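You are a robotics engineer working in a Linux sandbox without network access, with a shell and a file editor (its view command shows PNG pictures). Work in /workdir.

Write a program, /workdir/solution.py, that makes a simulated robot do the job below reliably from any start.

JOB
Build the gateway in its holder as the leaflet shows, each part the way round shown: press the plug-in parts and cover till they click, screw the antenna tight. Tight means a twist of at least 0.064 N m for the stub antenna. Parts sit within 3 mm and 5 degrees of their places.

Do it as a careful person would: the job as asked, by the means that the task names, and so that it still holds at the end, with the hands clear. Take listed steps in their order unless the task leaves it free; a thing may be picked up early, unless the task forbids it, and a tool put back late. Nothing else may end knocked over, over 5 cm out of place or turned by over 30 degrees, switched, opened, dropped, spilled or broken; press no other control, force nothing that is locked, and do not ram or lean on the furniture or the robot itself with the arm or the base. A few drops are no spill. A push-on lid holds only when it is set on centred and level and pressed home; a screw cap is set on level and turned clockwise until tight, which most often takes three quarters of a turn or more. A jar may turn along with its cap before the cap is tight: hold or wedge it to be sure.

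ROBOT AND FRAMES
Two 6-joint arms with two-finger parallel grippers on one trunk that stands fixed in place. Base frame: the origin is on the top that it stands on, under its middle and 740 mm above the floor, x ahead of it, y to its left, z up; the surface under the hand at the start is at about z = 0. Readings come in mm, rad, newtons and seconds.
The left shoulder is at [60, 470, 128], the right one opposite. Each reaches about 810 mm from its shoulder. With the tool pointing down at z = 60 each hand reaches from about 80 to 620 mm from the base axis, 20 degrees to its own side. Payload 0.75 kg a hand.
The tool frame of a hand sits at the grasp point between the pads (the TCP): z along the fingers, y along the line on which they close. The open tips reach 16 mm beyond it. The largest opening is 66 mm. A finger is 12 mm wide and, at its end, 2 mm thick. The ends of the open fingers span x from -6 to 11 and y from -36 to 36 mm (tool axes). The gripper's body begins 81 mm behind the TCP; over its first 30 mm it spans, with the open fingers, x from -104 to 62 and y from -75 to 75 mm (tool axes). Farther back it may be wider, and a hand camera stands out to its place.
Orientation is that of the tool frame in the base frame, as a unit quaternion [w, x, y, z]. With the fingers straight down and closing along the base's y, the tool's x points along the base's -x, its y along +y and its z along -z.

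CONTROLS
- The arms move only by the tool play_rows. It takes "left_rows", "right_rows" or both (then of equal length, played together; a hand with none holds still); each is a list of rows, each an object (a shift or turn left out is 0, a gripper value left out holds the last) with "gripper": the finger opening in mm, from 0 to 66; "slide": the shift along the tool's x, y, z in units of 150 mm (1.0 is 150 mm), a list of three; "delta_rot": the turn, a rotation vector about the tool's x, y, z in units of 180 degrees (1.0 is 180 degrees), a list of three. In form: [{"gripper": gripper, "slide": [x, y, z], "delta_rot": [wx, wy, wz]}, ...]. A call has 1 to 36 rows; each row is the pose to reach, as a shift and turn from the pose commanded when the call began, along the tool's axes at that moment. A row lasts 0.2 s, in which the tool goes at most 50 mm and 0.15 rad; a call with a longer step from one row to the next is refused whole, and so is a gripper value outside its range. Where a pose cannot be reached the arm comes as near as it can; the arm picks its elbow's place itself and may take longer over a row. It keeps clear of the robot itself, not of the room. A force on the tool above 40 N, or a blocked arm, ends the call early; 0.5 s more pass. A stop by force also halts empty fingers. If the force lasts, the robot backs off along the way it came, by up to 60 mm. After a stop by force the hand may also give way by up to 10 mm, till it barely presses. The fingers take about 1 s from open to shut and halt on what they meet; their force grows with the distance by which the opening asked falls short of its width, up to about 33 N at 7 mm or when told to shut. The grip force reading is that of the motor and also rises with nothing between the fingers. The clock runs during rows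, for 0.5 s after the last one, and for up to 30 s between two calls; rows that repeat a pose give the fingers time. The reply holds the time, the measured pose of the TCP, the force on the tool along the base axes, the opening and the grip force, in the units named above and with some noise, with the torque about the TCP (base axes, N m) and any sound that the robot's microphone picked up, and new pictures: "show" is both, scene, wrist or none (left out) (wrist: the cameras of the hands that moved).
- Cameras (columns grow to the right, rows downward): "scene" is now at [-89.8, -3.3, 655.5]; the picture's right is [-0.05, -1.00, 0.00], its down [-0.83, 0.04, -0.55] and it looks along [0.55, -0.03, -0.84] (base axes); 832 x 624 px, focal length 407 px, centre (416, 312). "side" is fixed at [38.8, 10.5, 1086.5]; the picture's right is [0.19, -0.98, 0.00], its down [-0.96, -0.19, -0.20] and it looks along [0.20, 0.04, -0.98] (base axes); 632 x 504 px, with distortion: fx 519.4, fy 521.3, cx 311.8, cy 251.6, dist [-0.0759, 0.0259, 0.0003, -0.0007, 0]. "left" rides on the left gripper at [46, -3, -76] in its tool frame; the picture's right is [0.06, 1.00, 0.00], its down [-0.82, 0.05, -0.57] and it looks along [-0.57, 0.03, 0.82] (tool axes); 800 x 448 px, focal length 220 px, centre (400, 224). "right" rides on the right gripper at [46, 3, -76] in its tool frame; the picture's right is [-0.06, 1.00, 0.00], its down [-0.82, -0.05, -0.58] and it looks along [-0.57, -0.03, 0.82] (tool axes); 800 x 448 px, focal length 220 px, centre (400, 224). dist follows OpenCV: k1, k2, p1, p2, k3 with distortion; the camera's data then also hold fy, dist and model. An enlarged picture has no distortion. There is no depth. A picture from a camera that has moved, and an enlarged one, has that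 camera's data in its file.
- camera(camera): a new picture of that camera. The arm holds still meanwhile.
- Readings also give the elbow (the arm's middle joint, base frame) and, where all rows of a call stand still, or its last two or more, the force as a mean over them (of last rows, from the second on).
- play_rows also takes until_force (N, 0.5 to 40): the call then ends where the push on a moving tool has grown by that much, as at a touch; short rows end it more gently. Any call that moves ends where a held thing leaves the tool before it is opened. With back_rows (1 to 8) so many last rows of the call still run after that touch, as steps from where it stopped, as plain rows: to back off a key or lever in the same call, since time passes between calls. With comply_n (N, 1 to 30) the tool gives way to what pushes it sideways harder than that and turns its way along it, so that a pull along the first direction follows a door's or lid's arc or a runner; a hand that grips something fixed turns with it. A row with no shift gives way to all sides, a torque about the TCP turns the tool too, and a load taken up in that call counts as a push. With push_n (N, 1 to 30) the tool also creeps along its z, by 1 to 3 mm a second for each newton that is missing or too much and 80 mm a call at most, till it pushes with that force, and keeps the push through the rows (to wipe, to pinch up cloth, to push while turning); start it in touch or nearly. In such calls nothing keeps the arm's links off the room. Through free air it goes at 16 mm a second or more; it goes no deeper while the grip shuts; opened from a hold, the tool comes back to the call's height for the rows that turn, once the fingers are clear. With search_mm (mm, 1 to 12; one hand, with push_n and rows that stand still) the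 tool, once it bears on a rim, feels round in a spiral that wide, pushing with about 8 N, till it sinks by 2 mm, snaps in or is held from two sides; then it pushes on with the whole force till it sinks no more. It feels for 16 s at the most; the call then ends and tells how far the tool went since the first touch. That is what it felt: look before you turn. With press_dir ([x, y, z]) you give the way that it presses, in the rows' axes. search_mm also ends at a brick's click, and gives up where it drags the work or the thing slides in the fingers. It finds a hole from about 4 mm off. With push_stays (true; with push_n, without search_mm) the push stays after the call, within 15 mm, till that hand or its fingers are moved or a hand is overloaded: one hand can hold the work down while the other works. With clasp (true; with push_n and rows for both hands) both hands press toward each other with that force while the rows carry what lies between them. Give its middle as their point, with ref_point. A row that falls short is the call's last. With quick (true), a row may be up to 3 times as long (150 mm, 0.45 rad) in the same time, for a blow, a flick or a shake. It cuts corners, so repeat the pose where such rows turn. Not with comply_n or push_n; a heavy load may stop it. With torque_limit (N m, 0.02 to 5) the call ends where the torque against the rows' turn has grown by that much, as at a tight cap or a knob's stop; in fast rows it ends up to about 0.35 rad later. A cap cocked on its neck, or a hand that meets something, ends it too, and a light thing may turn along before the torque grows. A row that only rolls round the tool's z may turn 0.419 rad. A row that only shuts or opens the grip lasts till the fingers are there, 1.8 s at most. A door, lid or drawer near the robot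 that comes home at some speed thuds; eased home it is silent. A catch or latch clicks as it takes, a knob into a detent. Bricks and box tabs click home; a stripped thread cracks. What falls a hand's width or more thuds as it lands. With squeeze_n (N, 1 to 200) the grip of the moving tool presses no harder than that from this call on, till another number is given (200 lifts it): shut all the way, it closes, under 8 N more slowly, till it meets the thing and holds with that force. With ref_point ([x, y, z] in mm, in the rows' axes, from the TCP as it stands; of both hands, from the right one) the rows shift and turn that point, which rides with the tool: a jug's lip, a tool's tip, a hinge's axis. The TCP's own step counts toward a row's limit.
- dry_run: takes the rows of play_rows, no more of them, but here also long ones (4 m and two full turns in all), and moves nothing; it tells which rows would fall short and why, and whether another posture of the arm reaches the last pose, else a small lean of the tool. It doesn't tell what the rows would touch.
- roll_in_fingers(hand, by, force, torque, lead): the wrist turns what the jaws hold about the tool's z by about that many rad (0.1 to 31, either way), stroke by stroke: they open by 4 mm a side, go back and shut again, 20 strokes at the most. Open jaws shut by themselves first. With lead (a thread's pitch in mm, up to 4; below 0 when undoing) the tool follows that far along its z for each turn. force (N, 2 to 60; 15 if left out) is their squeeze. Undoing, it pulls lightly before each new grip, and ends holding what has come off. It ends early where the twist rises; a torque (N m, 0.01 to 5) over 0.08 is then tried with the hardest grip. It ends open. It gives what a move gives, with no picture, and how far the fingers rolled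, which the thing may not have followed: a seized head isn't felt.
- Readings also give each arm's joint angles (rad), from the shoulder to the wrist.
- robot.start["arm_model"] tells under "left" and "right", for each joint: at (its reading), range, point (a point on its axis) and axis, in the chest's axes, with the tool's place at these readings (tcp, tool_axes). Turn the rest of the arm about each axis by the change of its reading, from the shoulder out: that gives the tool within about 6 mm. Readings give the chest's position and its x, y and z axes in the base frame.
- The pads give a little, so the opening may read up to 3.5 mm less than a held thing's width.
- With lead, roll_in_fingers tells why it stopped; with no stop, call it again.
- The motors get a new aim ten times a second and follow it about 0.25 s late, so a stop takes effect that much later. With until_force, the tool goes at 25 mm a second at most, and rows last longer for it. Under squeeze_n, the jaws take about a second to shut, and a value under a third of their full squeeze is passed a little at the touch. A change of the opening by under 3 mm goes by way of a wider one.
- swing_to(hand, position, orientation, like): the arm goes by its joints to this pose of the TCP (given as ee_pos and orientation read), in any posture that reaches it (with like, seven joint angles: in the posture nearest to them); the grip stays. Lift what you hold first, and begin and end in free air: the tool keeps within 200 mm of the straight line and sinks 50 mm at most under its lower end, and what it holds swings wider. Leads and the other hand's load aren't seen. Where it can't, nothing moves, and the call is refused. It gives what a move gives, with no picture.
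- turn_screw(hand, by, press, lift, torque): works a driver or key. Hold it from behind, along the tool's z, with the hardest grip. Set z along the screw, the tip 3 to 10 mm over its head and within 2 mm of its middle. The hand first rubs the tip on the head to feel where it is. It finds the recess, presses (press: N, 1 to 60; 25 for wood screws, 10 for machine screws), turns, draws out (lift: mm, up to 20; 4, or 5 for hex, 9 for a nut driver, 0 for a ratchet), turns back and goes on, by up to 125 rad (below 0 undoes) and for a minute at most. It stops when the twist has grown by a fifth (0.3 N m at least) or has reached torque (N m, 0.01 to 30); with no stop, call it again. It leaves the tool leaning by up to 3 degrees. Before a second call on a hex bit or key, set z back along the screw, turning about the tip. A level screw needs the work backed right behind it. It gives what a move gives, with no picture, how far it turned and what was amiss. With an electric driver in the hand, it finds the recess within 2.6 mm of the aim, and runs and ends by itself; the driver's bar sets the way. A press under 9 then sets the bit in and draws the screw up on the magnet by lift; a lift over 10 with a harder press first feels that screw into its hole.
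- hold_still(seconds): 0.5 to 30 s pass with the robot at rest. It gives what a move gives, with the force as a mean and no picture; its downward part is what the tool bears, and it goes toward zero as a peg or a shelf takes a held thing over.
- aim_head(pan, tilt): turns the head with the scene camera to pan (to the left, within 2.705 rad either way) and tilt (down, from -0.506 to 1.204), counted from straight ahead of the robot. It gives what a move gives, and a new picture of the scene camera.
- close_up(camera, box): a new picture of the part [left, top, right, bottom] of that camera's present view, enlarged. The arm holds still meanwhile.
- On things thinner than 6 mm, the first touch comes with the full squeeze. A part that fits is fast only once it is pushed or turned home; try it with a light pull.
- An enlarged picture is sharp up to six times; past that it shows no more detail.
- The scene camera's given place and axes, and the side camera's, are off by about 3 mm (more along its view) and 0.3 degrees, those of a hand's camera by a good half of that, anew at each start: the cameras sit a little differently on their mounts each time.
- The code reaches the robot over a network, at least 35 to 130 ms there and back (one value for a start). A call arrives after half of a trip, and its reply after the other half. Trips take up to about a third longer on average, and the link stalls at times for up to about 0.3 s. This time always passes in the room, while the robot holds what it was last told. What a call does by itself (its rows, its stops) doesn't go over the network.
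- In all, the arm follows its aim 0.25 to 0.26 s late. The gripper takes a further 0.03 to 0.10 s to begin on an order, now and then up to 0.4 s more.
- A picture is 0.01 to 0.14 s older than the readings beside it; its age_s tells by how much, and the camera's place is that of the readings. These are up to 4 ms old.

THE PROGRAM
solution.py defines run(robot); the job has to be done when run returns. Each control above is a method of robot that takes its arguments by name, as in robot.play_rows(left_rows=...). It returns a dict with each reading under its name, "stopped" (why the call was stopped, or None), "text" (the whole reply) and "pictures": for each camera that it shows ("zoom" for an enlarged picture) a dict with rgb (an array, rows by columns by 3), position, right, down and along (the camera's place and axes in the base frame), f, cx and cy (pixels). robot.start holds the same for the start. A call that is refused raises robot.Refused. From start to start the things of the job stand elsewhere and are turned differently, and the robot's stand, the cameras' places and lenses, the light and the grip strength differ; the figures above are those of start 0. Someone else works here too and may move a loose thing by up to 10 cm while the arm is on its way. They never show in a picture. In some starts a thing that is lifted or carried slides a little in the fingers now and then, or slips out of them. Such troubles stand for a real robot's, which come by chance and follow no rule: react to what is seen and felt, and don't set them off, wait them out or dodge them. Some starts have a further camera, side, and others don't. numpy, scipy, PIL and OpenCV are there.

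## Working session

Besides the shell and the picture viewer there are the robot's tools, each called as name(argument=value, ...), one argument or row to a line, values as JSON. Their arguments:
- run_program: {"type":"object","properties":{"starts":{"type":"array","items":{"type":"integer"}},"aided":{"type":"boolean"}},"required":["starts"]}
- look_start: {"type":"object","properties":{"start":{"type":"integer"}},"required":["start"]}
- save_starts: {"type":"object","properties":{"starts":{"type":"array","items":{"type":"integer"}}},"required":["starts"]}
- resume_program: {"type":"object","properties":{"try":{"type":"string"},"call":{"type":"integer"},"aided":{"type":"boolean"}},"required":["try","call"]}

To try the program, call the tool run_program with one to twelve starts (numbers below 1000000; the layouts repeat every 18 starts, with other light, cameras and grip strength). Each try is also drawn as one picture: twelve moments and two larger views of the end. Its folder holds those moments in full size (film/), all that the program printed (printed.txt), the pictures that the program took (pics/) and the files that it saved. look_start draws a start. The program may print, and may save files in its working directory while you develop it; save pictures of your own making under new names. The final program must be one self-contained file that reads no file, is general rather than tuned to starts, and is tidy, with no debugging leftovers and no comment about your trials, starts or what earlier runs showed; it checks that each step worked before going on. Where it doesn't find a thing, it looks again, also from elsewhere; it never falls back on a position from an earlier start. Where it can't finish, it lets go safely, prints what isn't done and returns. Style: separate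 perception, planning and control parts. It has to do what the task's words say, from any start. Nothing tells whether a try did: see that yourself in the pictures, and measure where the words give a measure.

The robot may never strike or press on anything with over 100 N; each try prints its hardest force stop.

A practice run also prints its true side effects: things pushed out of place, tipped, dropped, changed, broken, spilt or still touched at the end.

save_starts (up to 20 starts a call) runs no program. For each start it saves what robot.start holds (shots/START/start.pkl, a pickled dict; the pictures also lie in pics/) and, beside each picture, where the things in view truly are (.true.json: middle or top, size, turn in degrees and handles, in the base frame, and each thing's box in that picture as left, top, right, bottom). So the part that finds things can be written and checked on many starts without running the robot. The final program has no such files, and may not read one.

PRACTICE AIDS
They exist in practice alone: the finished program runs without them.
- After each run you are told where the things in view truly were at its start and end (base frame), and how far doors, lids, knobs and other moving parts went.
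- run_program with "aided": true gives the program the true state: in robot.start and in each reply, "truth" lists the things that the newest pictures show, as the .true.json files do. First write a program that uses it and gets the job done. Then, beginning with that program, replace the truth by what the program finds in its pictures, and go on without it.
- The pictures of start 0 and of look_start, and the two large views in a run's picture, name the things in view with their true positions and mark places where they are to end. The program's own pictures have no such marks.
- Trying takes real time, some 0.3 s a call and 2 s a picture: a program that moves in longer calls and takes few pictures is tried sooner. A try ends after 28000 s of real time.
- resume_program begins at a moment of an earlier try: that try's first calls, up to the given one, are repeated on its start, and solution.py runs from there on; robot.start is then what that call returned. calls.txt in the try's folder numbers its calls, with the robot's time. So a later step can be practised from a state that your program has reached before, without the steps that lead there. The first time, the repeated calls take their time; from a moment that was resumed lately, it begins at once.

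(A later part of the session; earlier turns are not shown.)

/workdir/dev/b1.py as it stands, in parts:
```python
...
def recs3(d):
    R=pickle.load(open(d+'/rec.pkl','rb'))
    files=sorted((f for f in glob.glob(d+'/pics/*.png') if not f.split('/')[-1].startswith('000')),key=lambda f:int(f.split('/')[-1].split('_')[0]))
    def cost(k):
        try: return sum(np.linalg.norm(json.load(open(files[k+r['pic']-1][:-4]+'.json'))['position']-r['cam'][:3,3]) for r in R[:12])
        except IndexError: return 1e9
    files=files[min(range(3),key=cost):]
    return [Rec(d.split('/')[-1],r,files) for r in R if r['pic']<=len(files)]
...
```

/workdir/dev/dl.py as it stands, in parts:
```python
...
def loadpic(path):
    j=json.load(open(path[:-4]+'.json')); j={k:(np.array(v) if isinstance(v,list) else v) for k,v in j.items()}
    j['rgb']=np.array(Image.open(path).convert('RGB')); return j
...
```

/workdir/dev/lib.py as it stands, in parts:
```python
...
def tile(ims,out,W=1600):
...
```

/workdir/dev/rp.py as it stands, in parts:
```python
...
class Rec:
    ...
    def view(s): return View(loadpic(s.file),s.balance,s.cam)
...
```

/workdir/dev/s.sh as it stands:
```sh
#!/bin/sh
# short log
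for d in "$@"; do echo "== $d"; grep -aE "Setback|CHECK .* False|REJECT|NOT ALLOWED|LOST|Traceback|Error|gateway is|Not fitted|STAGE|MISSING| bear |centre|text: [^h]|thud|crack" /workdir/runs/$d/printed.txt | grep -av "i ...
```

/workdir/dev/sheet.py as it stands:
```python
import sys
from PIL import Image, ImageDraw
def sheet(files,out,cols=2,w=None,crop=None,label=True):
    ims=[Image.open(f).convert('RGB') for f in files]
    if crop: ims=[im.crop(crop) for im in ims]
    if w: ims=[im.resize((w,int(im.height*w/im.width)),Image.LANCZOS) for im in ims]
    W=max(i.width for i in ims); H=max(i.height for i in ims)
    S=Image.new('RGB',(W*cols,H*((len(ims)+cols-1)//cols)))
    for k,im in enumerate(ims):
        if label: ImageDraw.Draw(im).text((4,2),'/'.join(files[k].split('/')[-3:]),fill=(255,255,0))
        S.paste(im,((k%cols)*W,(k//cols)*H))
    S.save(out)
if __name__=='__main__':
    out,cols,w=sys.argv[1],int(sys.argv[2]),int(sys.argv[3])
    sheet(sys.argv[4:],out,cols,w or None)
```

run_program(
  starts=[1023,1014,1016],
  aided=true,
)

```text
start 1023: the program ran to its end; ended at 646 s after 900 calls; force stops 0; side effects: none; picture: runs/046_start1023/film.png
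truly, at the start (base frame, mm): main board middle [67.0, 207.0, 16.0], turned 175.0 degrees; radio module middle [253.0, -423.0, 11.0], turned -45.0 degrees; input module middle [364.0, 6.0, 7.0], turned 80.0 degrees; relay middle [98.0, -85.0, 8.0], turned 35.0 degrees; relay middle [32.0, -258.0, 8.0], turned 130.0 degrees; backup cell middle [73.0, -15.0, 7.0], turned 104.0 degrees; gateway cover middle [274.0, 307.0, 19.0], turned -180.0 degrees; signal terminal middle [323.0, -133.0, 13.0], turned 114.0 degrees; power terminal middle [169.0, -175.0, 6.0], turned 175.0 degrees; stub antenna middle [306.0, -368.0, 35.0], turned -83.0 degrees; gateway housing middle [229.0, 0.0, 16.0], turned -90.0 degrees; gateway leaflet middle [533.0, -97.0, 133.0], turned -100.0 degrees; kitting mat middle [223.0, -302.0, 8.0], turned -83.0 degrees
truly, at the end (base frame, mm): main board middle [230.0, 0.0, 33.0], turned -91.0 degrees; radio module middle [227.0, 47.0, 27.0], turned -91.0 degrees; input module middle [226.0, -47.0, 27.0], turned -91.0 degrees; relay middle [259.0, -29.0, 28.0], turned 90.0 degrees; relay middle [259.0, 7.0, 28.0], turned -90.0 degrees; backup cell middle [259.0, 44.0, 27.0], turned -91.0 degrees; gateway cover middle [230.0, 0.0, 35.0], turned -90.0 degrees; signal terminal middle [199.0, 40.0, 33.0], turned -91.0 degrees; power terminal middle [199.0, -30.0, 33.0], turned -91.0 degrees; stub antenna middle [261.0, -62.0, 70.0], turned 175.0 degrees; kitting mat middle [223.0, -302.0, 8.0], turned -83.0 degrees
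0 0.1 -0.1]
489.3  held o077 0.58 [-0.0 -0.0 -0.1][-0.0 -0.1 0.1] gap 14.1 TRUE-est [-0.5 0.5 -0.6] yaw -90.0 tilt 2 foot 30.0
489.3  fixed o078 0.84 n232 [0.1 -0.1 1.1][-0.1 -0.1 -0.1] doubt [0.20 0.25]
492.8  settle x2 [0.0 -0.3 0.8][0.1 0.1 -0.1]
497.6   text: heard: snap
498.8  descend [0.5 -0.1 -0.2][0.0 -0.0 0.0] aim -2.0 F [-0.1 -3.6 5.9] click
502.9  fixed o079 0.75 n218 [-0.5 0.6 -0.9][-0.3 0.1 0.2] doubt [0.25 0.30]
502.9  again o080 0.89 [0.6 -0.6 1.7][0.2 -0.5 -0.1] TRUE-est [-0.5 0.7 -1.1] yaw -90.0 tilt 0 foot 20.0
502.9 CHECK power terminal True TRUE-est [0.0 -0.0 0.5] yaw -90.0 tilt 0 foot 20.0
502.9 STATE 798
502.9 plan stub antenna [302 -371 3] right w12 open28 tilt0 seat cost 0.0 1.3s
509.8  lying o081 [3.2 -0.3 2.7] turn 175 lean 0.8 low 5.4
509.8 plan stub antenna [305 -370 5] right w12 open28 tilt0 seat cost 0.4 1.2s
513.6  settle x1 [0.4 1.4 0.9][0.2 0.0 0.0]
513.6  again o082 0.90 [-0.4 -0.3 1.8][-0.1 -0.5 5.8] 
515.5  settle x1 [0.3 0.2 0.4][-0.0 0.2 0.1]
519.5  gripped off by [-0.6 0.0 0.2] gap 11.2
525.9  held o083 0.82 [0.0 -0.4 0.9][0.5 0.4 0.2] gap 11.2 TRUE-est [-0.6 -0.7 -0.2] yaw -4.0 tilt 1 foot 75.0
525.9  fixed o084 0.65 n91 [0.1 0.9 0.9][0.4 -0.2 -0.2] doubt [0.50 0.39]
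531.3  settle x2 [-0.7 0.0 0.0][-0.0 -0.2 0.2]
531.3  held o085 0.83 [-0.1 0.0 0.4][-0.1 0.3 -0.0] gap 11.2 TRUE-est [-1.3 -0.2 0.4] yaw -4.0 tilt 0 foot 54.0
531.3  fixed o086 0.75 n131 [0.5 -0.1 1.0][0.1 -0.2 0.1] doubt [0.31 0.28]
533.5  settle x1 [-0.2 0.3 -0.7][-0.3 0.3 0.1]
538.4  descend [0.6 -0.2 -1.7][-0.2 -0.0 0.1] aim -2.0 F [2.1 1.6 6.3] -
539.3  bear 4 r0.0 [0.8 -0.3 0.2][-0.2 -0.1 0.1] F [1.0 -0.8 8.6] -
550.0  settle x1 [0.1 0.5 0.4][-0.0 -0.2 -0.2]
550.0  fixed o087 0.63 n229 [-0.6 -0.3 -1.7][-0.2 -0.1 0.0] doubt [0.37 0.40]
550.0  again o088 0.84 [0.8 1.0 2.9][-1.0 -0.4 -3.8] TRUE-est [-1.1 0.3 -0.2] yaw 178.0 tilt 0 foot 43.0
552.6  settle x1 [0.2 0.5 0.3][0.3 0.1 -0.0]
563.1  twist 0.071 F [1.8 3.7 -0.2] squeeze 0.0 gap 24.3
576.6  twist 0.075 F [0.2 -1.7 -0.1] squeeze 26.0 gap 11.2
596.0  twist 0.090 F [1.0 -0.6 -0.8] squeeze 26.8 gap 10.9
615.5  twist 0.105 F [-0.3 -1.3 -0.4] squeeze 25.3 gap 10.9
634.7  twist 0.212 F [-0.7 -0.2 0.2] squeeze 26.1 gap 11.2
639.4  fixed o089 0.63 n180 [-0.3 0.6 0.4][-0.6 0.0 -0.0] doubt [0.57 0.57]
639.4  again o090 0.88 [0.1 -0.8 -0.4][0.8 0.3 0.3] TRUE-est [-1.2 0.2 1.0] yaw 175.0 tilt 0 foot 41.0
639.4 CHECK stub antenna True TRUE-est [-1.0 -1.0 0.5] yaw 175.0 tilt 0 foot 41.0
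The gateway is built.

start 1014: the program ran to its end; ended at 750 s after 514 calls; force stops 0; side effects: none; picture: runs/046_start1014/film.png
truly, at the start (base frame, mm): main board middle [178.0, 285.0, 16.0], turned 75.0 degrees; radio module middle [477.0, -143.0, 7.0], turned -97.0 degrees; input module middle [431.0, -377.0, 15.0], turned 146.0 degrees; relay middle [58.0, -340.0, 8.0], turned -16.0 degrees; relay middle [303.0, -166.0, 12.0], turned 79.0 degrees; backup cell middle [425.0, -165.0, 7.0], turned 155.0 degrees; gateway cover middle [336.0, 205.0, 19.0], turned -3.0 degrees; signal terminal middle [277.0, -216.0, 13.0], turned -122.0 degrees; power terminal middle [238.0, -156.0, 13.0], turned -68.0 degrees; stub antenna middle [426.0, -436.0, 35.0], turned -88.0 degrees; gateway housing middle [329.0, -50.0, 16.0], turned -90.0 degrees; kitting mat middle [348.0, -364.0, 8.0], turned -88.0 degrees; gateway leaflet middle [646.0, -59.0, 133.0], turned -101.0 degrees
truly, at the end (base frame, mm): main board middle [330.0, -50.0, 33.0], turned -91.0 degrees; radio module middle [327.0, -3.0, 27.0], turned -91.0 degrees; input module middle [326.0, -97.0, 27.0], turned -90.0 degrees; relay middle [359.0, -78.0, 28.0], turned 89.0 degrees; relay middle [359.0, -42.0, 28.0], turned -91.0 degrees; backup cell middle [359.0, -6.0, 27.0], turned -91.0 degrees; gateway cover middle [330.0, -50.0, 35.0], turned -90.0 degrees; signal terminal middle [299.0, -10.0, 33.0], turned 89.0 degrees; power terminal middle [299.0, -80.0, 33.0], turned 89.0 degrees; stub antenna middle [361.0, -111.0, 70.0], turned 11.0 degrees; kitting mat middle [348.0, -364.0, 8.0], turned -88.0 degrees
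7 -7.2 0.3] -
571.1  bear 4 r0.0 [0.7 0.3 -3.7][-0.0 -0.1 0.2] F [3.6 3.2 10.1] -
583.9  settle x1 [-0.5 -0.4 -0.4][-0.0 0.0 -0.2]
583.9  fixed o084 0.37 n134 [-2.1 -0.4 -1.5][-0.2 -0.1 -1.8] doubt [0.64 0.54]
583.9  again o085 0.91 [1.7 -2.4 3.7][-4.1 1.8 -3.2] TRUE-est [-0.9 -7.8 0.1] yaw -76.0 tilt 0 foot 40.0
Setback with the stub antenna: it does not stand on its post
590.1 SURVEY stub an [371 -128 68]
590.1 STATE 411
590.1 plan stub antenna [371 -128 39] right w12 open28 tilt0 seat cost 0.0 1.0s
597.0  fixed o086 0.65 n276 [0.4 10.8 -0.5][-4.2 -0.7 0.7] doubt [0.26 0.18]
600.7  fixed o087 0.75 n205 [-0.3 -0.9 -0.8][1.0 0.6 0.5] doubt [0.38 0.24]
600.7  lying o088 [0.8 -1.2 -1.3] turn 174 lean 0.4 low 37.6
600.7 plan stub antenna [372 -129 38] right w12 open28 tilt0 seat cost 0.5 1.0s
605.8  settle x1 [-0.8 0.9 1.1][-0.1 -0.2 0.1]
605.8  again o089 0.88 [0.9 -0.5 2.1][0.1 0.4 0.2] TRUE-est [-1.0 1.3 0.2] yaw -76.0 tilt 0 foot 40.0
607.9  settle x1 [-0.1 -1.0 -0.1][0.2 0.1 0.0]
611.9  gripped off by [-0.8 0.0 -0.5] gap 11.0
616.7  held o090 0.85 [-0.5 -0.1 0.9][0.0 0.7 0.1] gap 11.0 TRUE-est [-1.1 0.5 0.7] yaw -168.0 tilt 1 foot 74.0
616.7  fixed o091 0.52 n81 [0.2 -0.6 -0.1][0.2 -0.3 -0.1] doubt [0.58 0.45]
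621.1  settle x1 [1.0 0.2 -0.5][-0.1 -0.0 -0.0]
621.1  held o092 0.86 [-0.0 -0.1 0.2][0.1 0.2 -0.0] gap 11.0 TRUE-est [-1.1 -0.3 0.8] yaw -169.0 tilt 1 foot 54.0
621.1  fixed o093 0.62 n114 [0.3 -0.0 -0.2][0.0 -0.2 0.0] doubt [0.37 0.28]
629.1  settle x5 [-0.2 0.3 -0.2][-0.1 0.1 0.2]
635.9  descend [0.4 1.1 -0.6][0.1 -0.1 0.2] aim -2.0 F [2.2 2.6 2.5] -
636.9  bear 4 r0.0 [0.7 1.2 1.3][0.2 -0.2 0.2] F [-1.3 -2.1 8.7] -
648.2  settle x1 [0.7 -1.0 -1.3][-0.1 0.0 -0.1]
648.2  fixed o094 0.40 n150 [-0.7 -2.1 1.8][0.1 -0.1 -1.1] doubt [0.63 0.55]
648.2  again o095 0.85 [0.2 1.9 -0.3][-1.9 0.9 3.2] TRUE-est [-1.4 -1.6 2.0] yaw 0.0 tilt 0 foot 43.0
653.7  settle x3 [0.2 -0.8 -0.2][0.1 0.2 0.1]
664.3  twist 0.080 F [1.3 0.6 -0.9] squeeze 0.1 gap 24.1
678.4  twist 0.091 F [4.2 4.9 0.6] squeeze 31.4 gap 11.0
698.1  twist 0.099 F [0.6 -1.7 1.1] squeeze 30.6 gap 11.0
718.0  twist 0.079 F [0.4 0.9 0.5] squeeze 31.4 gap 11.0
738.3  twist 0.220 F [0.2 -1.0 -0.3] squeeze 31.1 gap 10.9
743.1  fixed o096 0.46 n178 [-0.5 1.5 -1.8][-0.1 0.3 0.6] doubt [0.45 0.56]
743.1  again o097 0.84 [-0.1 -0.5 -0.3][-0.2 0.6 -2.9] TRUE-est [-1.2 0.4 0.8] yaw 11.0 tilt 0 foot 41.0
743.1 CHECK stub antenna True TRUE-est [-1.0 -0.0 0.5] yaw 11.0 tilt 0 foot 41.0
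The gateway is built.

start 1016: the program ran to its end; ended at 824 s after 808 calls; force stops 0; side effects: none; picture: runs/046_start1016/film.png
truly, at the start (base frame, mm): main board middle [200.0, 236.0, 16.0], turned 104.0 degrees; radio module middle [580.0, -203.0, 7.0], turned 7.0 degrees; input module middle [447.0, -118.0, 11.0], turned -156.0 degrees; relay middle [258.0, -210.0, 14.0], turned -68.0 degrees; relay middle [124.0, -98.0, 8.0], turned 86.0 degrees; backup cell middle [616.0, -311.0, 7.0], turned -112.0 degrees; gateway cover middle [413.0, 297.0, 19.0], turned 74.0 degrees; signal terminal middle [516.0, -117.0, 13.0], turned -152.0 degrees; power terminal middle [327.0, -267.0, 19.0], turned -120.0 degrees; stub antenna middle [426.0, -307.0, 35.0], turned -82.0 degrees; kitting mat middle [342.0, -242.0, 8.0], turned -82.0 degrees; gateway housing middle [329.0, 50.0, 16.0], turned -90.0 degrees; gateway leaflet middle [655.0, 110.0, 133.0], turned -91.0 degrees
truly, at the end (base frame, mm): main board middle [330.0, 50.0, 33.0], turned -91.0 degrees; radio module middle [327.0, 97.0, 27.0], turned -90.0 degrees; input module middle [326.0, 3.0, 27.0], turned -91.0 degrees; relay middle [359.0, 58.0, 28.0], turned 90.0 degrees; relay middle [359.0, 22.0, 28.0], turned 89.0 degrees; backup cell middle [359.0, 95.0, 27.0], turned -91.0 degrees; gateway cover middle [330.0, 50.0, 35.0], turned -90.0 degrees; signal terminal middle [299.0, 90.0, 33.0], turned 89.0 degrees; power terminal middle [299.0, 20.0, 33.0], turned -91.0 degrees; stub antenna middle [361.0, -11.0, 70.0], turned 148.0 degrees; kitting mat middle [341.0, -243.0, 8.0], turned -83.0 degrees
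 doubt [0.20 0.26]
605.1  settle x3 [0.0 0.1 -0.6][0.1 0.2 -0.2]
609.5   text: heard: snap
610.9  descend [0.7 0.6 0.4][0.1 -0.1 -0.1] aim -1.6 F [-0.7 -1.4 6.3] click
615.2  fixed o082 0.76 n222 [0.1 0.8 -0.4][-0.1 -0.1 -0.0] doubt [0.26 0.31]
615.2  again o083 0.87 [0.8 -0.8 1.5][0.0 -0.6 -0.1] TRUE-est [-0.7 0.8 -0.9] yaw -90.0 tilt 0 foot 20.0
615.2 CHECK power terminal True TRUE-est [-0.0 0.0 0.5] yaw -90.0 tilt 0 foot 20.0
615.2 STATE 676
615.2 plan stub antenna [430 -301 3] right w12 open28 tilt0 seat cost 0.9 1.2s
621.6  lying o084 [-2.9 -4.4 2.0] turn 10 lean 0.3 low 4.8
621.6 plan stub antenna [426 -306 5] right w12 open28 tilt0 seat cost 1.8 1.2s
625.3  settle x1 [0.1 2.3 0.4][-0.2 -0.1 -0.1]
625.3  again o085 0.90 [0.1 0.6 2.4][0.1 -0.6 5.7] 
630.2  settle x3 [-0.4 -0.6 -0.5][-0.0 -0.0 -0.2]
634.5  gripped off by [1.4 0.0 -0.2] gap 11.2
641.1  held o086 0.85 [0.3 -0.0 1.0][0.1 0.6 0.1] gap 11.2 TRUE-est [0.2 1.4 0.4] yaw -37.0 tilt 1 foot 75.0
641.1  fixed o087 0.72 n136 [-0.2 0.0 -0.4][-1.4 -0.2 0.2] doubt [0.79 0.33]
645.7  settle x1 [-0.2 0.0 -2.7][-0.3 0.1 0.1]
645.7  held o088 0.80 [-0.1 -0.0 0.8][-0.0 0.5 0.5] gap 11.2 TRUE-est [-0.0 0.8 0.5] yaw -37.0 tilt 2 foot 51.0
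645.7  fixed o089 0.60 n106 [-0.3 -0.6 0.2][0.4 0.0 -0.2] doubt [0.60 0.28]
651.2  settle x3 [-0.1 0.4 0.4][0.1 -0.2 0.3]
656.1  descend [0.0 0.9 5.3][0.4 -0.3 -0.0] aim -1.1 F [4.6 8.1 9.1] -
662.7  centre x6 [0.2 -0.4 1.6][-0.3 0.1 0.0] F [-6.9 -12.1 2.8] -
663.8  bear 4 r0.0 [0.1 -0.2 1.6][-0.1 0.1 0.0] F [5.0 6.9 9.3] -
674.5  settle x1 [-0.0 -0.3 0.7][0.1 -0.1 -0.0]
674.5  fixed o090 0.62 n224 [-0.0 0.8 -0.1][-0.2 0.5 0.0] doubt [0.39 0.40]
674.5  again o091 0.86 [0.4 -0.1 -0.1][-0.6 0.4 0.7] TRUE-est [-0.8 1.5 1.3] yaw 169.0 tilt 0 foot 43.0
684.9  settle x6 [-1.0 0.4 1.0][0.1 -0.2 0.1]
696.0  twist 0.100 F [1.3 2.5 0.0] squeeze 0.0 gap 24.2
710.2  twist 0.103 F [-1.2 -4.3 -1.8] squeeze 25.9 gap 11.2
730.2  twist 0.100 F [-2.4 -4.9 -2.4] squeeze 26.3 gap 11.2
750.3  twist 0.105 F [-6.7 -10.2 -0.5] squeeze 26.0 gap 11.0
770.6  twist 0.161 F [5.1 6.0 0.7] squeeze 26.2 gap 11.2
791.0  twist 0.170 F [-1.8 -3.1 -2.6] squeeze 25.8 gap 11.2
810.8  twist 0.190 F [2.1 0.6 0.3] squeeze 26.3 gap 11.2
816.0  fixed o092 0.61 n216 [-1.4 0.0 0.6][-0.2 -0.4 0.0] doubt [0.44 0.44]
816.0  again o093 0.84 [0.8 -0.3 -0.3][1.4 0.2 -4.3] TRUE-est [-1.9 0.9 0.8] yaw 148.0 tilt 0 foot 41.0
816.0 CHECK stub antenna True TRUE-est [-1.0 0.0 0.5] yaw 148.0 tilt 0 foot 41.0
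The gateway is built.
```

```bash
cd /workdir; dev/s.sh 046_start1023 046_start1014 046_start1016; sed -n '/plan stub antenna/,/Setback/p' runs/046_start1014/printed.txt | head -30 | cut -c1-200
```

```text
== 046_start1023
193.9  bear 6 r0.0 [0.6 -0.1 -1.8][-0.2 -0.2 0.3] F [-0.4 -0.5 11.1] click
277.3  bear 6 r0.0 [-0.2 0.2 1.3][-0.2 -0.1 0.1] F [-1.1 -1.9 8.7] -
278.2  bear 10 r0.0 [-0.1 -0.7 -3.3][-0.4 -0.2 0.3] F [-0.2 -2.8 9.2] click
331.4  bear 6 r0.0 [-0.2 0.0 -0.7][-0.1 0.0 -0.0] F [1.4 -4.4 8.4] click
385.1 plan power terminal [162 -190 7] right w15 open31 tilt90 STAGE[59 -169 5] cost 23.5 1.7s
393.3 plan power terminal [164 -192 8] right w15 open31 tilt90 STAGE[59 -169 5] cost 23.7 1.7s
423.2 plan power terminal [60 -167 6] right w15 open31 tilt50 STAGE[70 -175 0] cost 13.5 1.7s
429.6 plan power terminal [60 -166 7] right w15 open31 tilt50 STAGE[70 -175 0] cost 14.6 1.6s
539.3  bear 4 r0.0 [0.8 -0.3 0.2][-0.2 -0.1 0.1] F [1.0 -0.8 8.6] -
The gateway is built.
0.071 0.075 0.090 0.105 0.212 
== 046_start1014
169.9  bear 6 r0.0 [-0.4 -1.0 -1.5][-0.2 0.0 -0.0] F [0.8 1.0 11.5] click
301.9  bear 6 r0.0 [-0.3 -0.4 1.9][-0.1 0.2 0.1] F [-3.1 -6.4 7.2] -
303.0  bear 10 r0.0 [-0.4 -0.4 -1.0][-0.2 0.1 0.1] F [3.4 6.0 14.1] -
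304.1  bear 14 r0.0 [-0.3 -0.3 -2.9][-0.3 0.2 0.1] F [2.0 2.3 18.9] click
375.5  centre x6 [-0.3 0.6 4.0][0.3 0.2 0.1] F [-4.6 5.9 2.6] -
379.9  bear 4 r1.5 [0.7 1.7 -0.5][0.6 0.2 0.3] F [4.1 -7.8 9.0] click
475.6  bear 4 r1.5 [-0.6 -0.7 9.7][0.1 -0.0 -0.1] F [-0.1 1.6 10.5] -
479.4  centre x1 [0.1 0.6 10.0][0.3 -0.2 0.0] F [0.0 -0.1 0.5] -
483.8  bear 4 r2.5 [-0.7 -1.0 9.7][-0.1 0.2 -0.1] F [2.0 2.0 10.3] -
490.6  centre x4 [-0.4 0.1 9.6][-0.2 0.2 0.1] F [-6.0 -8.5 6.4] -
491.6  bear 6 r0.0 [-0.2 0.2 9.5][-0.2 0.2 0.0] F [0.7 2.1 11.1] -
492.6  bear 10 r0.0 [-0.2 0.2 9.5][0.0 -0.0 -0.2] F [2.4 4.8 15.7] -
497.1  bear 8 r1.2 [-0.4 -0.6 9.6][-0.1 0.2 -0.2] F [-1.2 -2.1 12.7] -
498.1  centre x1 [-0.4 -0.5 9.7][-0.4 0.1 0.2] F [-4.3 -6.5 5.3] -
499.1  bear 6 r0.0 [-0.1 -0.3 9.6][-0.2 -0.0 0.1] F [-1.3 -2.5 10.8] -
500.1  bear 10 r0.0 [-0.0 -0.3 9.5][-0.1 0.1 -0.1] F [0.3 2.8 16.7] -
516.5  centre x2 [0.5 -0.4 3.0][-0.1 0.0 -0.2] F [-2.2 -5.2 0.2] -
521.0  bear 4 r1.5 [0.7 -0.1 -0.7][-0.1 -0.2 0.1] F [2.1 4.3 5.3] click
551.9  BEARING REJECTED
557.7  BEARING REJECTED
570.1  centre x3 [-0.1 -0.5 -3.2][-0.6 0.4 0.2] F [-6.7 -7.2 0.3] -
571.1  bear 4 r0.0 [0.7 0.3 -3.7][-0.0 -0.1 0.2] F [3.6 3.2 10.1] -
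Setback with the stub antenna: it does not stand on its post
636.9  bear 4 r0.0 [0.7 1.2 1.3][0.2 -0.2 0.2] F [-1.3 -2.1 8.7] -
The gateway is built.
0.080 0.091 0.099 0.079 0.220 
== 046_start1016
115.2 plan radio module [581 -198 -1] right w22 open28 tilt10 STAGE[210 0 0] cost 7.5 1.7s
129.0 plan radio module [581 -202 -2] right w22 open28 tilt10 STAGE[210 0 0] cost 7.5 1.6s
269.4  bear 6 r0.0 [-0.4 0.1 -0.6][0.1 0.1 0.3] F [-2.5 -5.9 9.3] click
325.8 plan backup cell [613 -303 3] right w14 open30 tilt10 STAGE[175 70 -0] cost 8.6 1.4s
338.2 plan backup cell [616 -310 -0] right w14 open30 tilt10 STAGE[175 70 -0] cost 8.9 1.4s
416.5  bear 6 r0.0 [-0.3 0.0 4.1][0.1 0.1 -0.1] F [1.5 -3.3 10.5] -
417.6  bear 10 r0.0 [-0.0 0.2 2.2][0.1 -0.0 -0.1] F [1.4 -2.1 12.7] -
418.6  bear 14 r0.0 [-0.0 1.2 -1.9][0.4 0.2 -0.1] F [2.9 -2.5 15.9] click
468.3 plan signal terminal [518 -112 -1] right w11 open27 tilt20 STAGE[175 -70 0] cost 9.0 1.5s
480.4 plan signal terminal [518 -114 1] right w11 open27 tilt20 STAGE[175 -70 0] cost 9.0 1.5s
662.7  centre x6 [0.2 -0.4 1.6][-0.3 0.1 0.0] F [-6.9 -12.1 2.8] -
663.8  bear 4 r0.0 [0.1 -0.2 1.6][-0.1 0.1 0.0] F [5.0 6.9 9.3] -
The gateway is built.
0.100 0.103 0.100 0.105 0.161 0.170 0.190 
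525.7 plan stub antenna [428 -440 3] right w12 open28 tilt0 seat cost 0.0 1.0s
532.9  lying o078 [-6.2 10.7 1.2] turn 176 lean 2.4 low 3.5
532.9 plan stub antenna [421 -430 4] right w12 open28 tilt0 seat cost 0.4 1.0s
536.7  settle x1 [1.5 0.0 1.5][0.1 -0.1 -0.1]
536.7  again o079 0.94 [0.1 0.4 3.1][-0.6 0.7 0.9] 
540.3  settle x2 [-0.4 0.5 -0.0][0.1 0.0 0.1]
544.4  gripped off by [-0.4 0.0 -0.8] gap 11.2
551.9  held o080 0.82 [0.9 0.4 0.7][-0.8 0.4 -0.2] gap 11.0 TRUE-est [1.6 -9.5 2.1] yaw 177.0 tilt 2 foot 79.0
551.9  fixed o081 0.59 n56 [-1.1 8.5 -1.8][-3.6 0.5 -0.8] doubt [1.15 0.91]
551.9  BEARING REJECTED
557.7  settle x2 [0.5 0.1 -0.6][-0.3 -0.4 0.3]
557.7  held o082 0.74 [-0.1 -0.1 0.2][0.2 -0.0 -0.2] gap 11.0 TRUE-est [1.4 -9.1 2.7] yaw 177.0 tilt 3 foot 56.0
557.7  fixed o083 0.44 n47 [-1.6 -0.7 -3.4][-0.2 0.4 -1.0] doubt [1.04 0.55]
557.7  BEARING REJECTED
561.6  settle x2 [-0.3 0.3 0.0][0.1 0.3 -0.1]
567.0  descend [0.5 0.9 2.5][0.3 -0.1 -0.2] aim -1.5 F [3.6 3.6 10.7] -
570.1  centre x3 [-0.1 -0.5 -3.2][-0.6 0.4 0.2] F [-6.7 -7.2 0.3] -
571.1  bear 4 r0.0 [0.7 0.3 -3.7][-0.0 -0.1 0.2] F [3.6 3.2 10.1] -
583.9  settle x1 [-0.5 -0.4 -0.4][-0.0 0.0 -0.2]
583.9  fixed o084 0.37 n134 [-2.1 -0.4 -1.5][-0.2 -0.1 -1.8] doubt [0.64 0.54]
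583.9  again o085 0.91 [1.7 -2.4 3.7][-4.1 1.8 -3.2] TRUE-est [-0.9 -7.8 0.1] yaw -76.0 tilt 0 foot 40.0
Setback with the stub antenna: it does not stand on its post
590.1 plan stub antenna [371 -128 39] right w12 open28 tilt0 seat cost 0.0 1.0s
597.0  fixed o086 0.65 n276 [0.4 10.8 -0.5][-4.2 -0.7 0.7] doubt [0.26 0.18]
600.7  fixed o087 0.75 n205 [-0.3 -0.9 -0.8][1.0 0.6 0.5] doubt [0.38 0.24]
600.7  lying o088 [0.8 -1.2 -1.3] turn 174 lean 0.4 low 37.6
600.7 plan stub antenna [372 -129 38] right w12 open28 tilt0 seat cost 0.5 1.0s
605.8  settle x1 [-0.8 0.9 1.1][-0.1 -0.2 0.1]
605.8  again o089 0.88 [0.9 -0.5 2.1][0.1 0.4 0.2] TRUE-est [-1.0 1.3 0.2] yaw -76.0 tilt 0 foot 40.0
607.9  settle x1 [-0.1 -1.0 -0.1][0.2 0.1 0.0]
```

```bash
cd /workdir/runs/046_start1014; python3 /workdir/dev/sheet.py /workdir/view/a.png 3 530 o081*.jpg o083*.jpg o084*.jpg o086*.jpg o091*.jpg o094*.jpg; sed -n '/plan power terminal/,/CHECK/p' printed.txt | cut -c1-170 | grep -v -E "bear|centre" | head -40
```

```text
438.1 plan power terminal [238 -159 1] right w15 open31 tilt10 seat cost 0.4 0.5s
443.6  lying o068 [1.3 -7.3 -4.0] turn 179 lean 3.9 low -3.5
443.6 plan power terminal [240 -165 -3] right w15 open31 tilt10 seat cost 0.7 0.5s
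446.8  settle x1 [-0.6 1.5 0.5][0.1 -0.1 -0.1]
446.8  again o069 0.92 [-0.8 -2.4 2.6][-0.7 0.6 0.1] 
450.0  settle x2 [0.2 0.6 1.6][0.2 -0.3 -0.1]
453.8  gripped off by [1.3 0.0 0.2] gap 14.2
460.0  held o070 0.68 [1.1 0.1 1.2][-0.3 1.5 -0.0] gap 14.2 TRUE-est [0.6 8.4 -0.1] yaw 89.0 tilt 3 foot 55.0
460.0  fixed o071 0.40 n99 [-1.9 -7.6 -0.1][2.0 -1.1 0.5] doubt [0.51 0.69]
464.7  settle x1 [-0.2 0.4 0.4][0.0 0.2 0.1]
464.7  held o072 0.65 [1.2 2.0 -0.8][-4.3 1.8 -1.9] gap 14.2 TRUE-est [-2.3 2.6 -0.7] yaw 90.0 tilt 1 foot 33.0
464.7  fixed o073 0.57 n156 [0.4 0.1 -0.4][0.1 0.4 -0.1] doubt [0.31 0.42]
468.6  settle x2 [-0.6 0.3 0.0][-0.0 -0.2 0.0]
471.2  descend [-0.3 0.3 9.6][0.1 -0.2 0.1] aim 5.0 F [-1.2 -0.8 9.4] -
478.4  descend [0.3 0.7 9.9][0.5 -0.3 -0.1] aim 3.6 F [-2.4 -2.3 11.7] -
486.6  descend [0.7 0.2 9.6][0.2 -0.3 0.0] aim 3.8 F [-1.2 -1.6 12.2] -
503.9  settle x1 [-0.2 -0.2 0.3][-0.1 0.1 0.0]
503.9  held o074 0.64 [-0.8 -1.1 1.5][2.0 -0.1 0.7] gap 14.2 TRUE-est [-1.2 1.4 -0.3] yaw 88.0 tilt 5 foot 30.0
503.9  fixed o075 0.63 n174 [0.6 -3.1 0.4][1.3 -0.1 0.3] doubt [0.27 0.31]
510.4  settle x4 [-0.6 0.2 0.1][-0.1 -0.2 0.0]
514.5  descend [0.0 0.8 7.6][0.1 -0.4 0.2] aim 2.1 F [-0.3 -0.9 10.1] -
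516.5   text: heard: snap
521.0  descend [0.6 -0.1 -0.7][-0.1 -0.2 0.1] aim 3.0 F [2.1 4.3 5.3] click
525.7  fixed o076 0.43 n121 [-0.5 -7.2 0.5][2.4 0.7 0.6] doubt [0.39 0.59]
525.7  again o077 0.44 [0.4 0.2 -1.3][-2.3 -0.5 -1.4] TRUE-est [-1.3 -1.7 1.8] yaw 89.0 tilt 0 foot 20.0
525.7 CHECK power terminal True TRUE-est [-1.0 -1.0 0.5] yaw 89.0 tilt 0 foot 20.0
```

View /workdir/view/a.png

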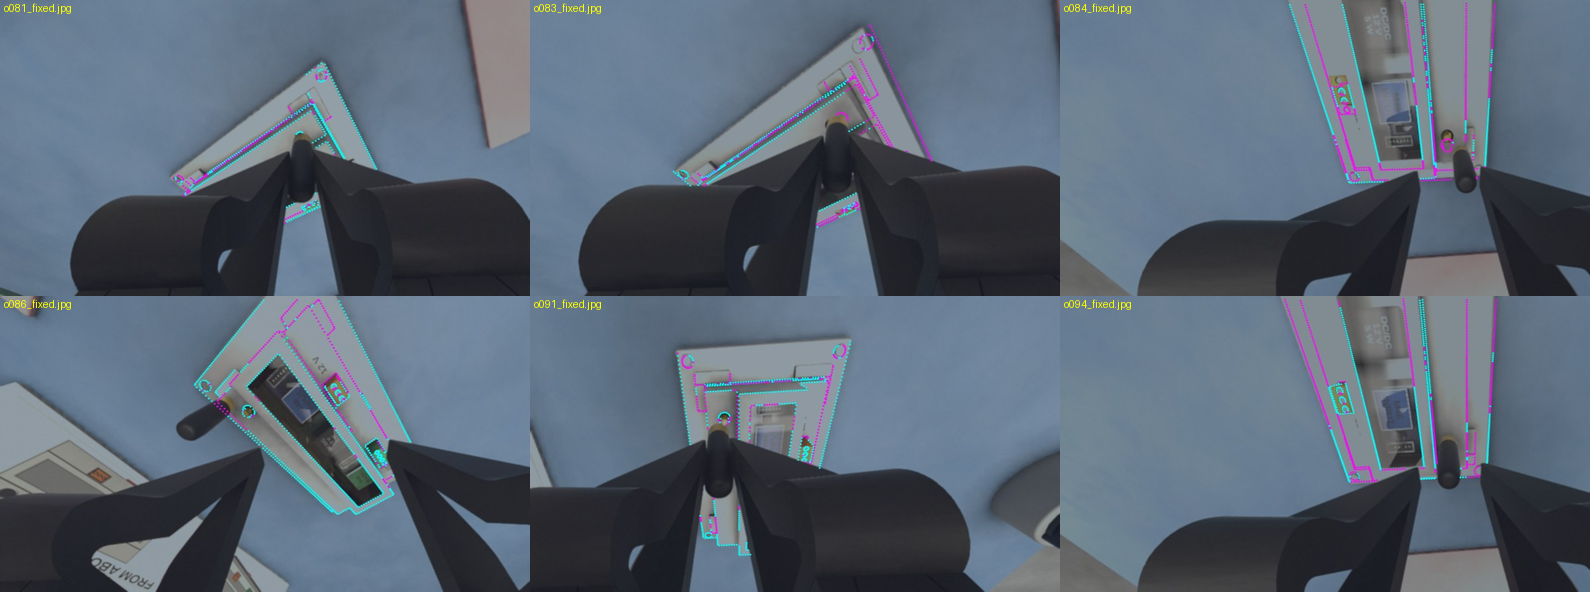

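```bash
cd /workdir/dev; cat rp.py; cat > h5.py <<'EOF'
from b1 import *
R={r.n:r for r in recs3('/workdir/runs/046_start1014')}
ims=[]
for n in (71,76,84):
    r=R[n]; p=loadpic(r.file); print(n,r.balance,(p['rgb']>=250).mean(axis=(0,1)), r.view.smooth.max(axis=(0,1)))
    ims.append(cv2.resize(p['rgb'],(530,297)))
for n in (71,76,77): ims.append(cv2.resize(np.array(Image.open(glob.glob('/workdir/runs/046_start1014/o%03d*'%n)[0])),(530,297)))
tile(ims,'/workdir/view/a.png')
EOF
python3 h5.py
```

```text
from lib import *
BY={k.name:k for k in KINDS.values()}
ORDER=[LEAFLET,HOLDER]+[k for k,_ in STEPS]
class Rec:
    def __init__(s,run,r,files):
        s.__dict__.update(r); s.run=run; s.file=files[r['pic']-1]
        s.kind=next((k for k in BY.values() if s.name.endswith(k.name)),None); s.fingers=[(finger_model(s.gap),s.tool)]
        s.holder=s.things[1][0]
    @property
    def view(s): return View(loadpic(s.file),s.balance,s.cam)
    def assembly(s,for_kind=None):
        m=Model(); m.add(HOLDER.model,np.eye(4),1.0 if for_kind in (None,BOARD,COVER) else .1)
        for (k,seat),(p,f) in zip(STEPS,s.things[2:]):
            if f: m.add(k.model,seat,.5 if k.small else 1.)
        return m
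    def others(s): return [(k.model,p) for k,(p,f) in zip(ORDER,s.things) if p is not None and (f or k is not s.kind)]
    def err(s,place,kind=None):
        kind=kind or s.kind; n=int(s.run.split('start')[1]); H=[t for t in truth(n) if t['name']=='gateway housing'][0]
        H=shift(H['centre'][0]+1,H['centre'][1],0)@about('z',H['yaw']); c=apply(H@inverse(s.holder)@place,kind.corners); mid=(c.min(0)+c.max(0))/2
        T=[t for t in s.truth or [] if KINDS.get(t['name']) is kind]
        return min((t['centre']-mid for t in T),key=np.linalg.norm) if T else np.full(3,np.nan)
def recs(n):
    d=glob.glob('/workdir/runs/%03d_*'%n)[0]; R=pickle.load(open(d+'/rec.pkl','rb'))
    files=sorted((f for f in glob.glob(d+'/pics/*.png') if not f.split('/')[-1].startswith('000')),key=lambda f:int(f.split('/')[-1].split('_')[0]))
    def cost(k):
        try: return sum(np.linalg.norm(json.load(open(files[k+r['pic']-1][:-4]+'.json'))['position']-r['cam'][:3,3]) for r in R[:12])
        except IndexError: return 1e9
    files=files[min(range(3),key=cost):]
    return [Rec(d.split('/')[-1],r,files) for r in R]
np.set_printoptions(precision=1,suppress=True,linewidth=200)
71 [0.6 0.6 0.7] [0.3 0.5 0.5] [121.2 131.1 137.6]
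76 [0.6 0.6 0.7] [0.2 0.1 0.1] [142.8 154.4 162.1]
84 [0.6 0.6 0.7] [0.1 0.1 0.5] [131.2 141.9 149. ]
```

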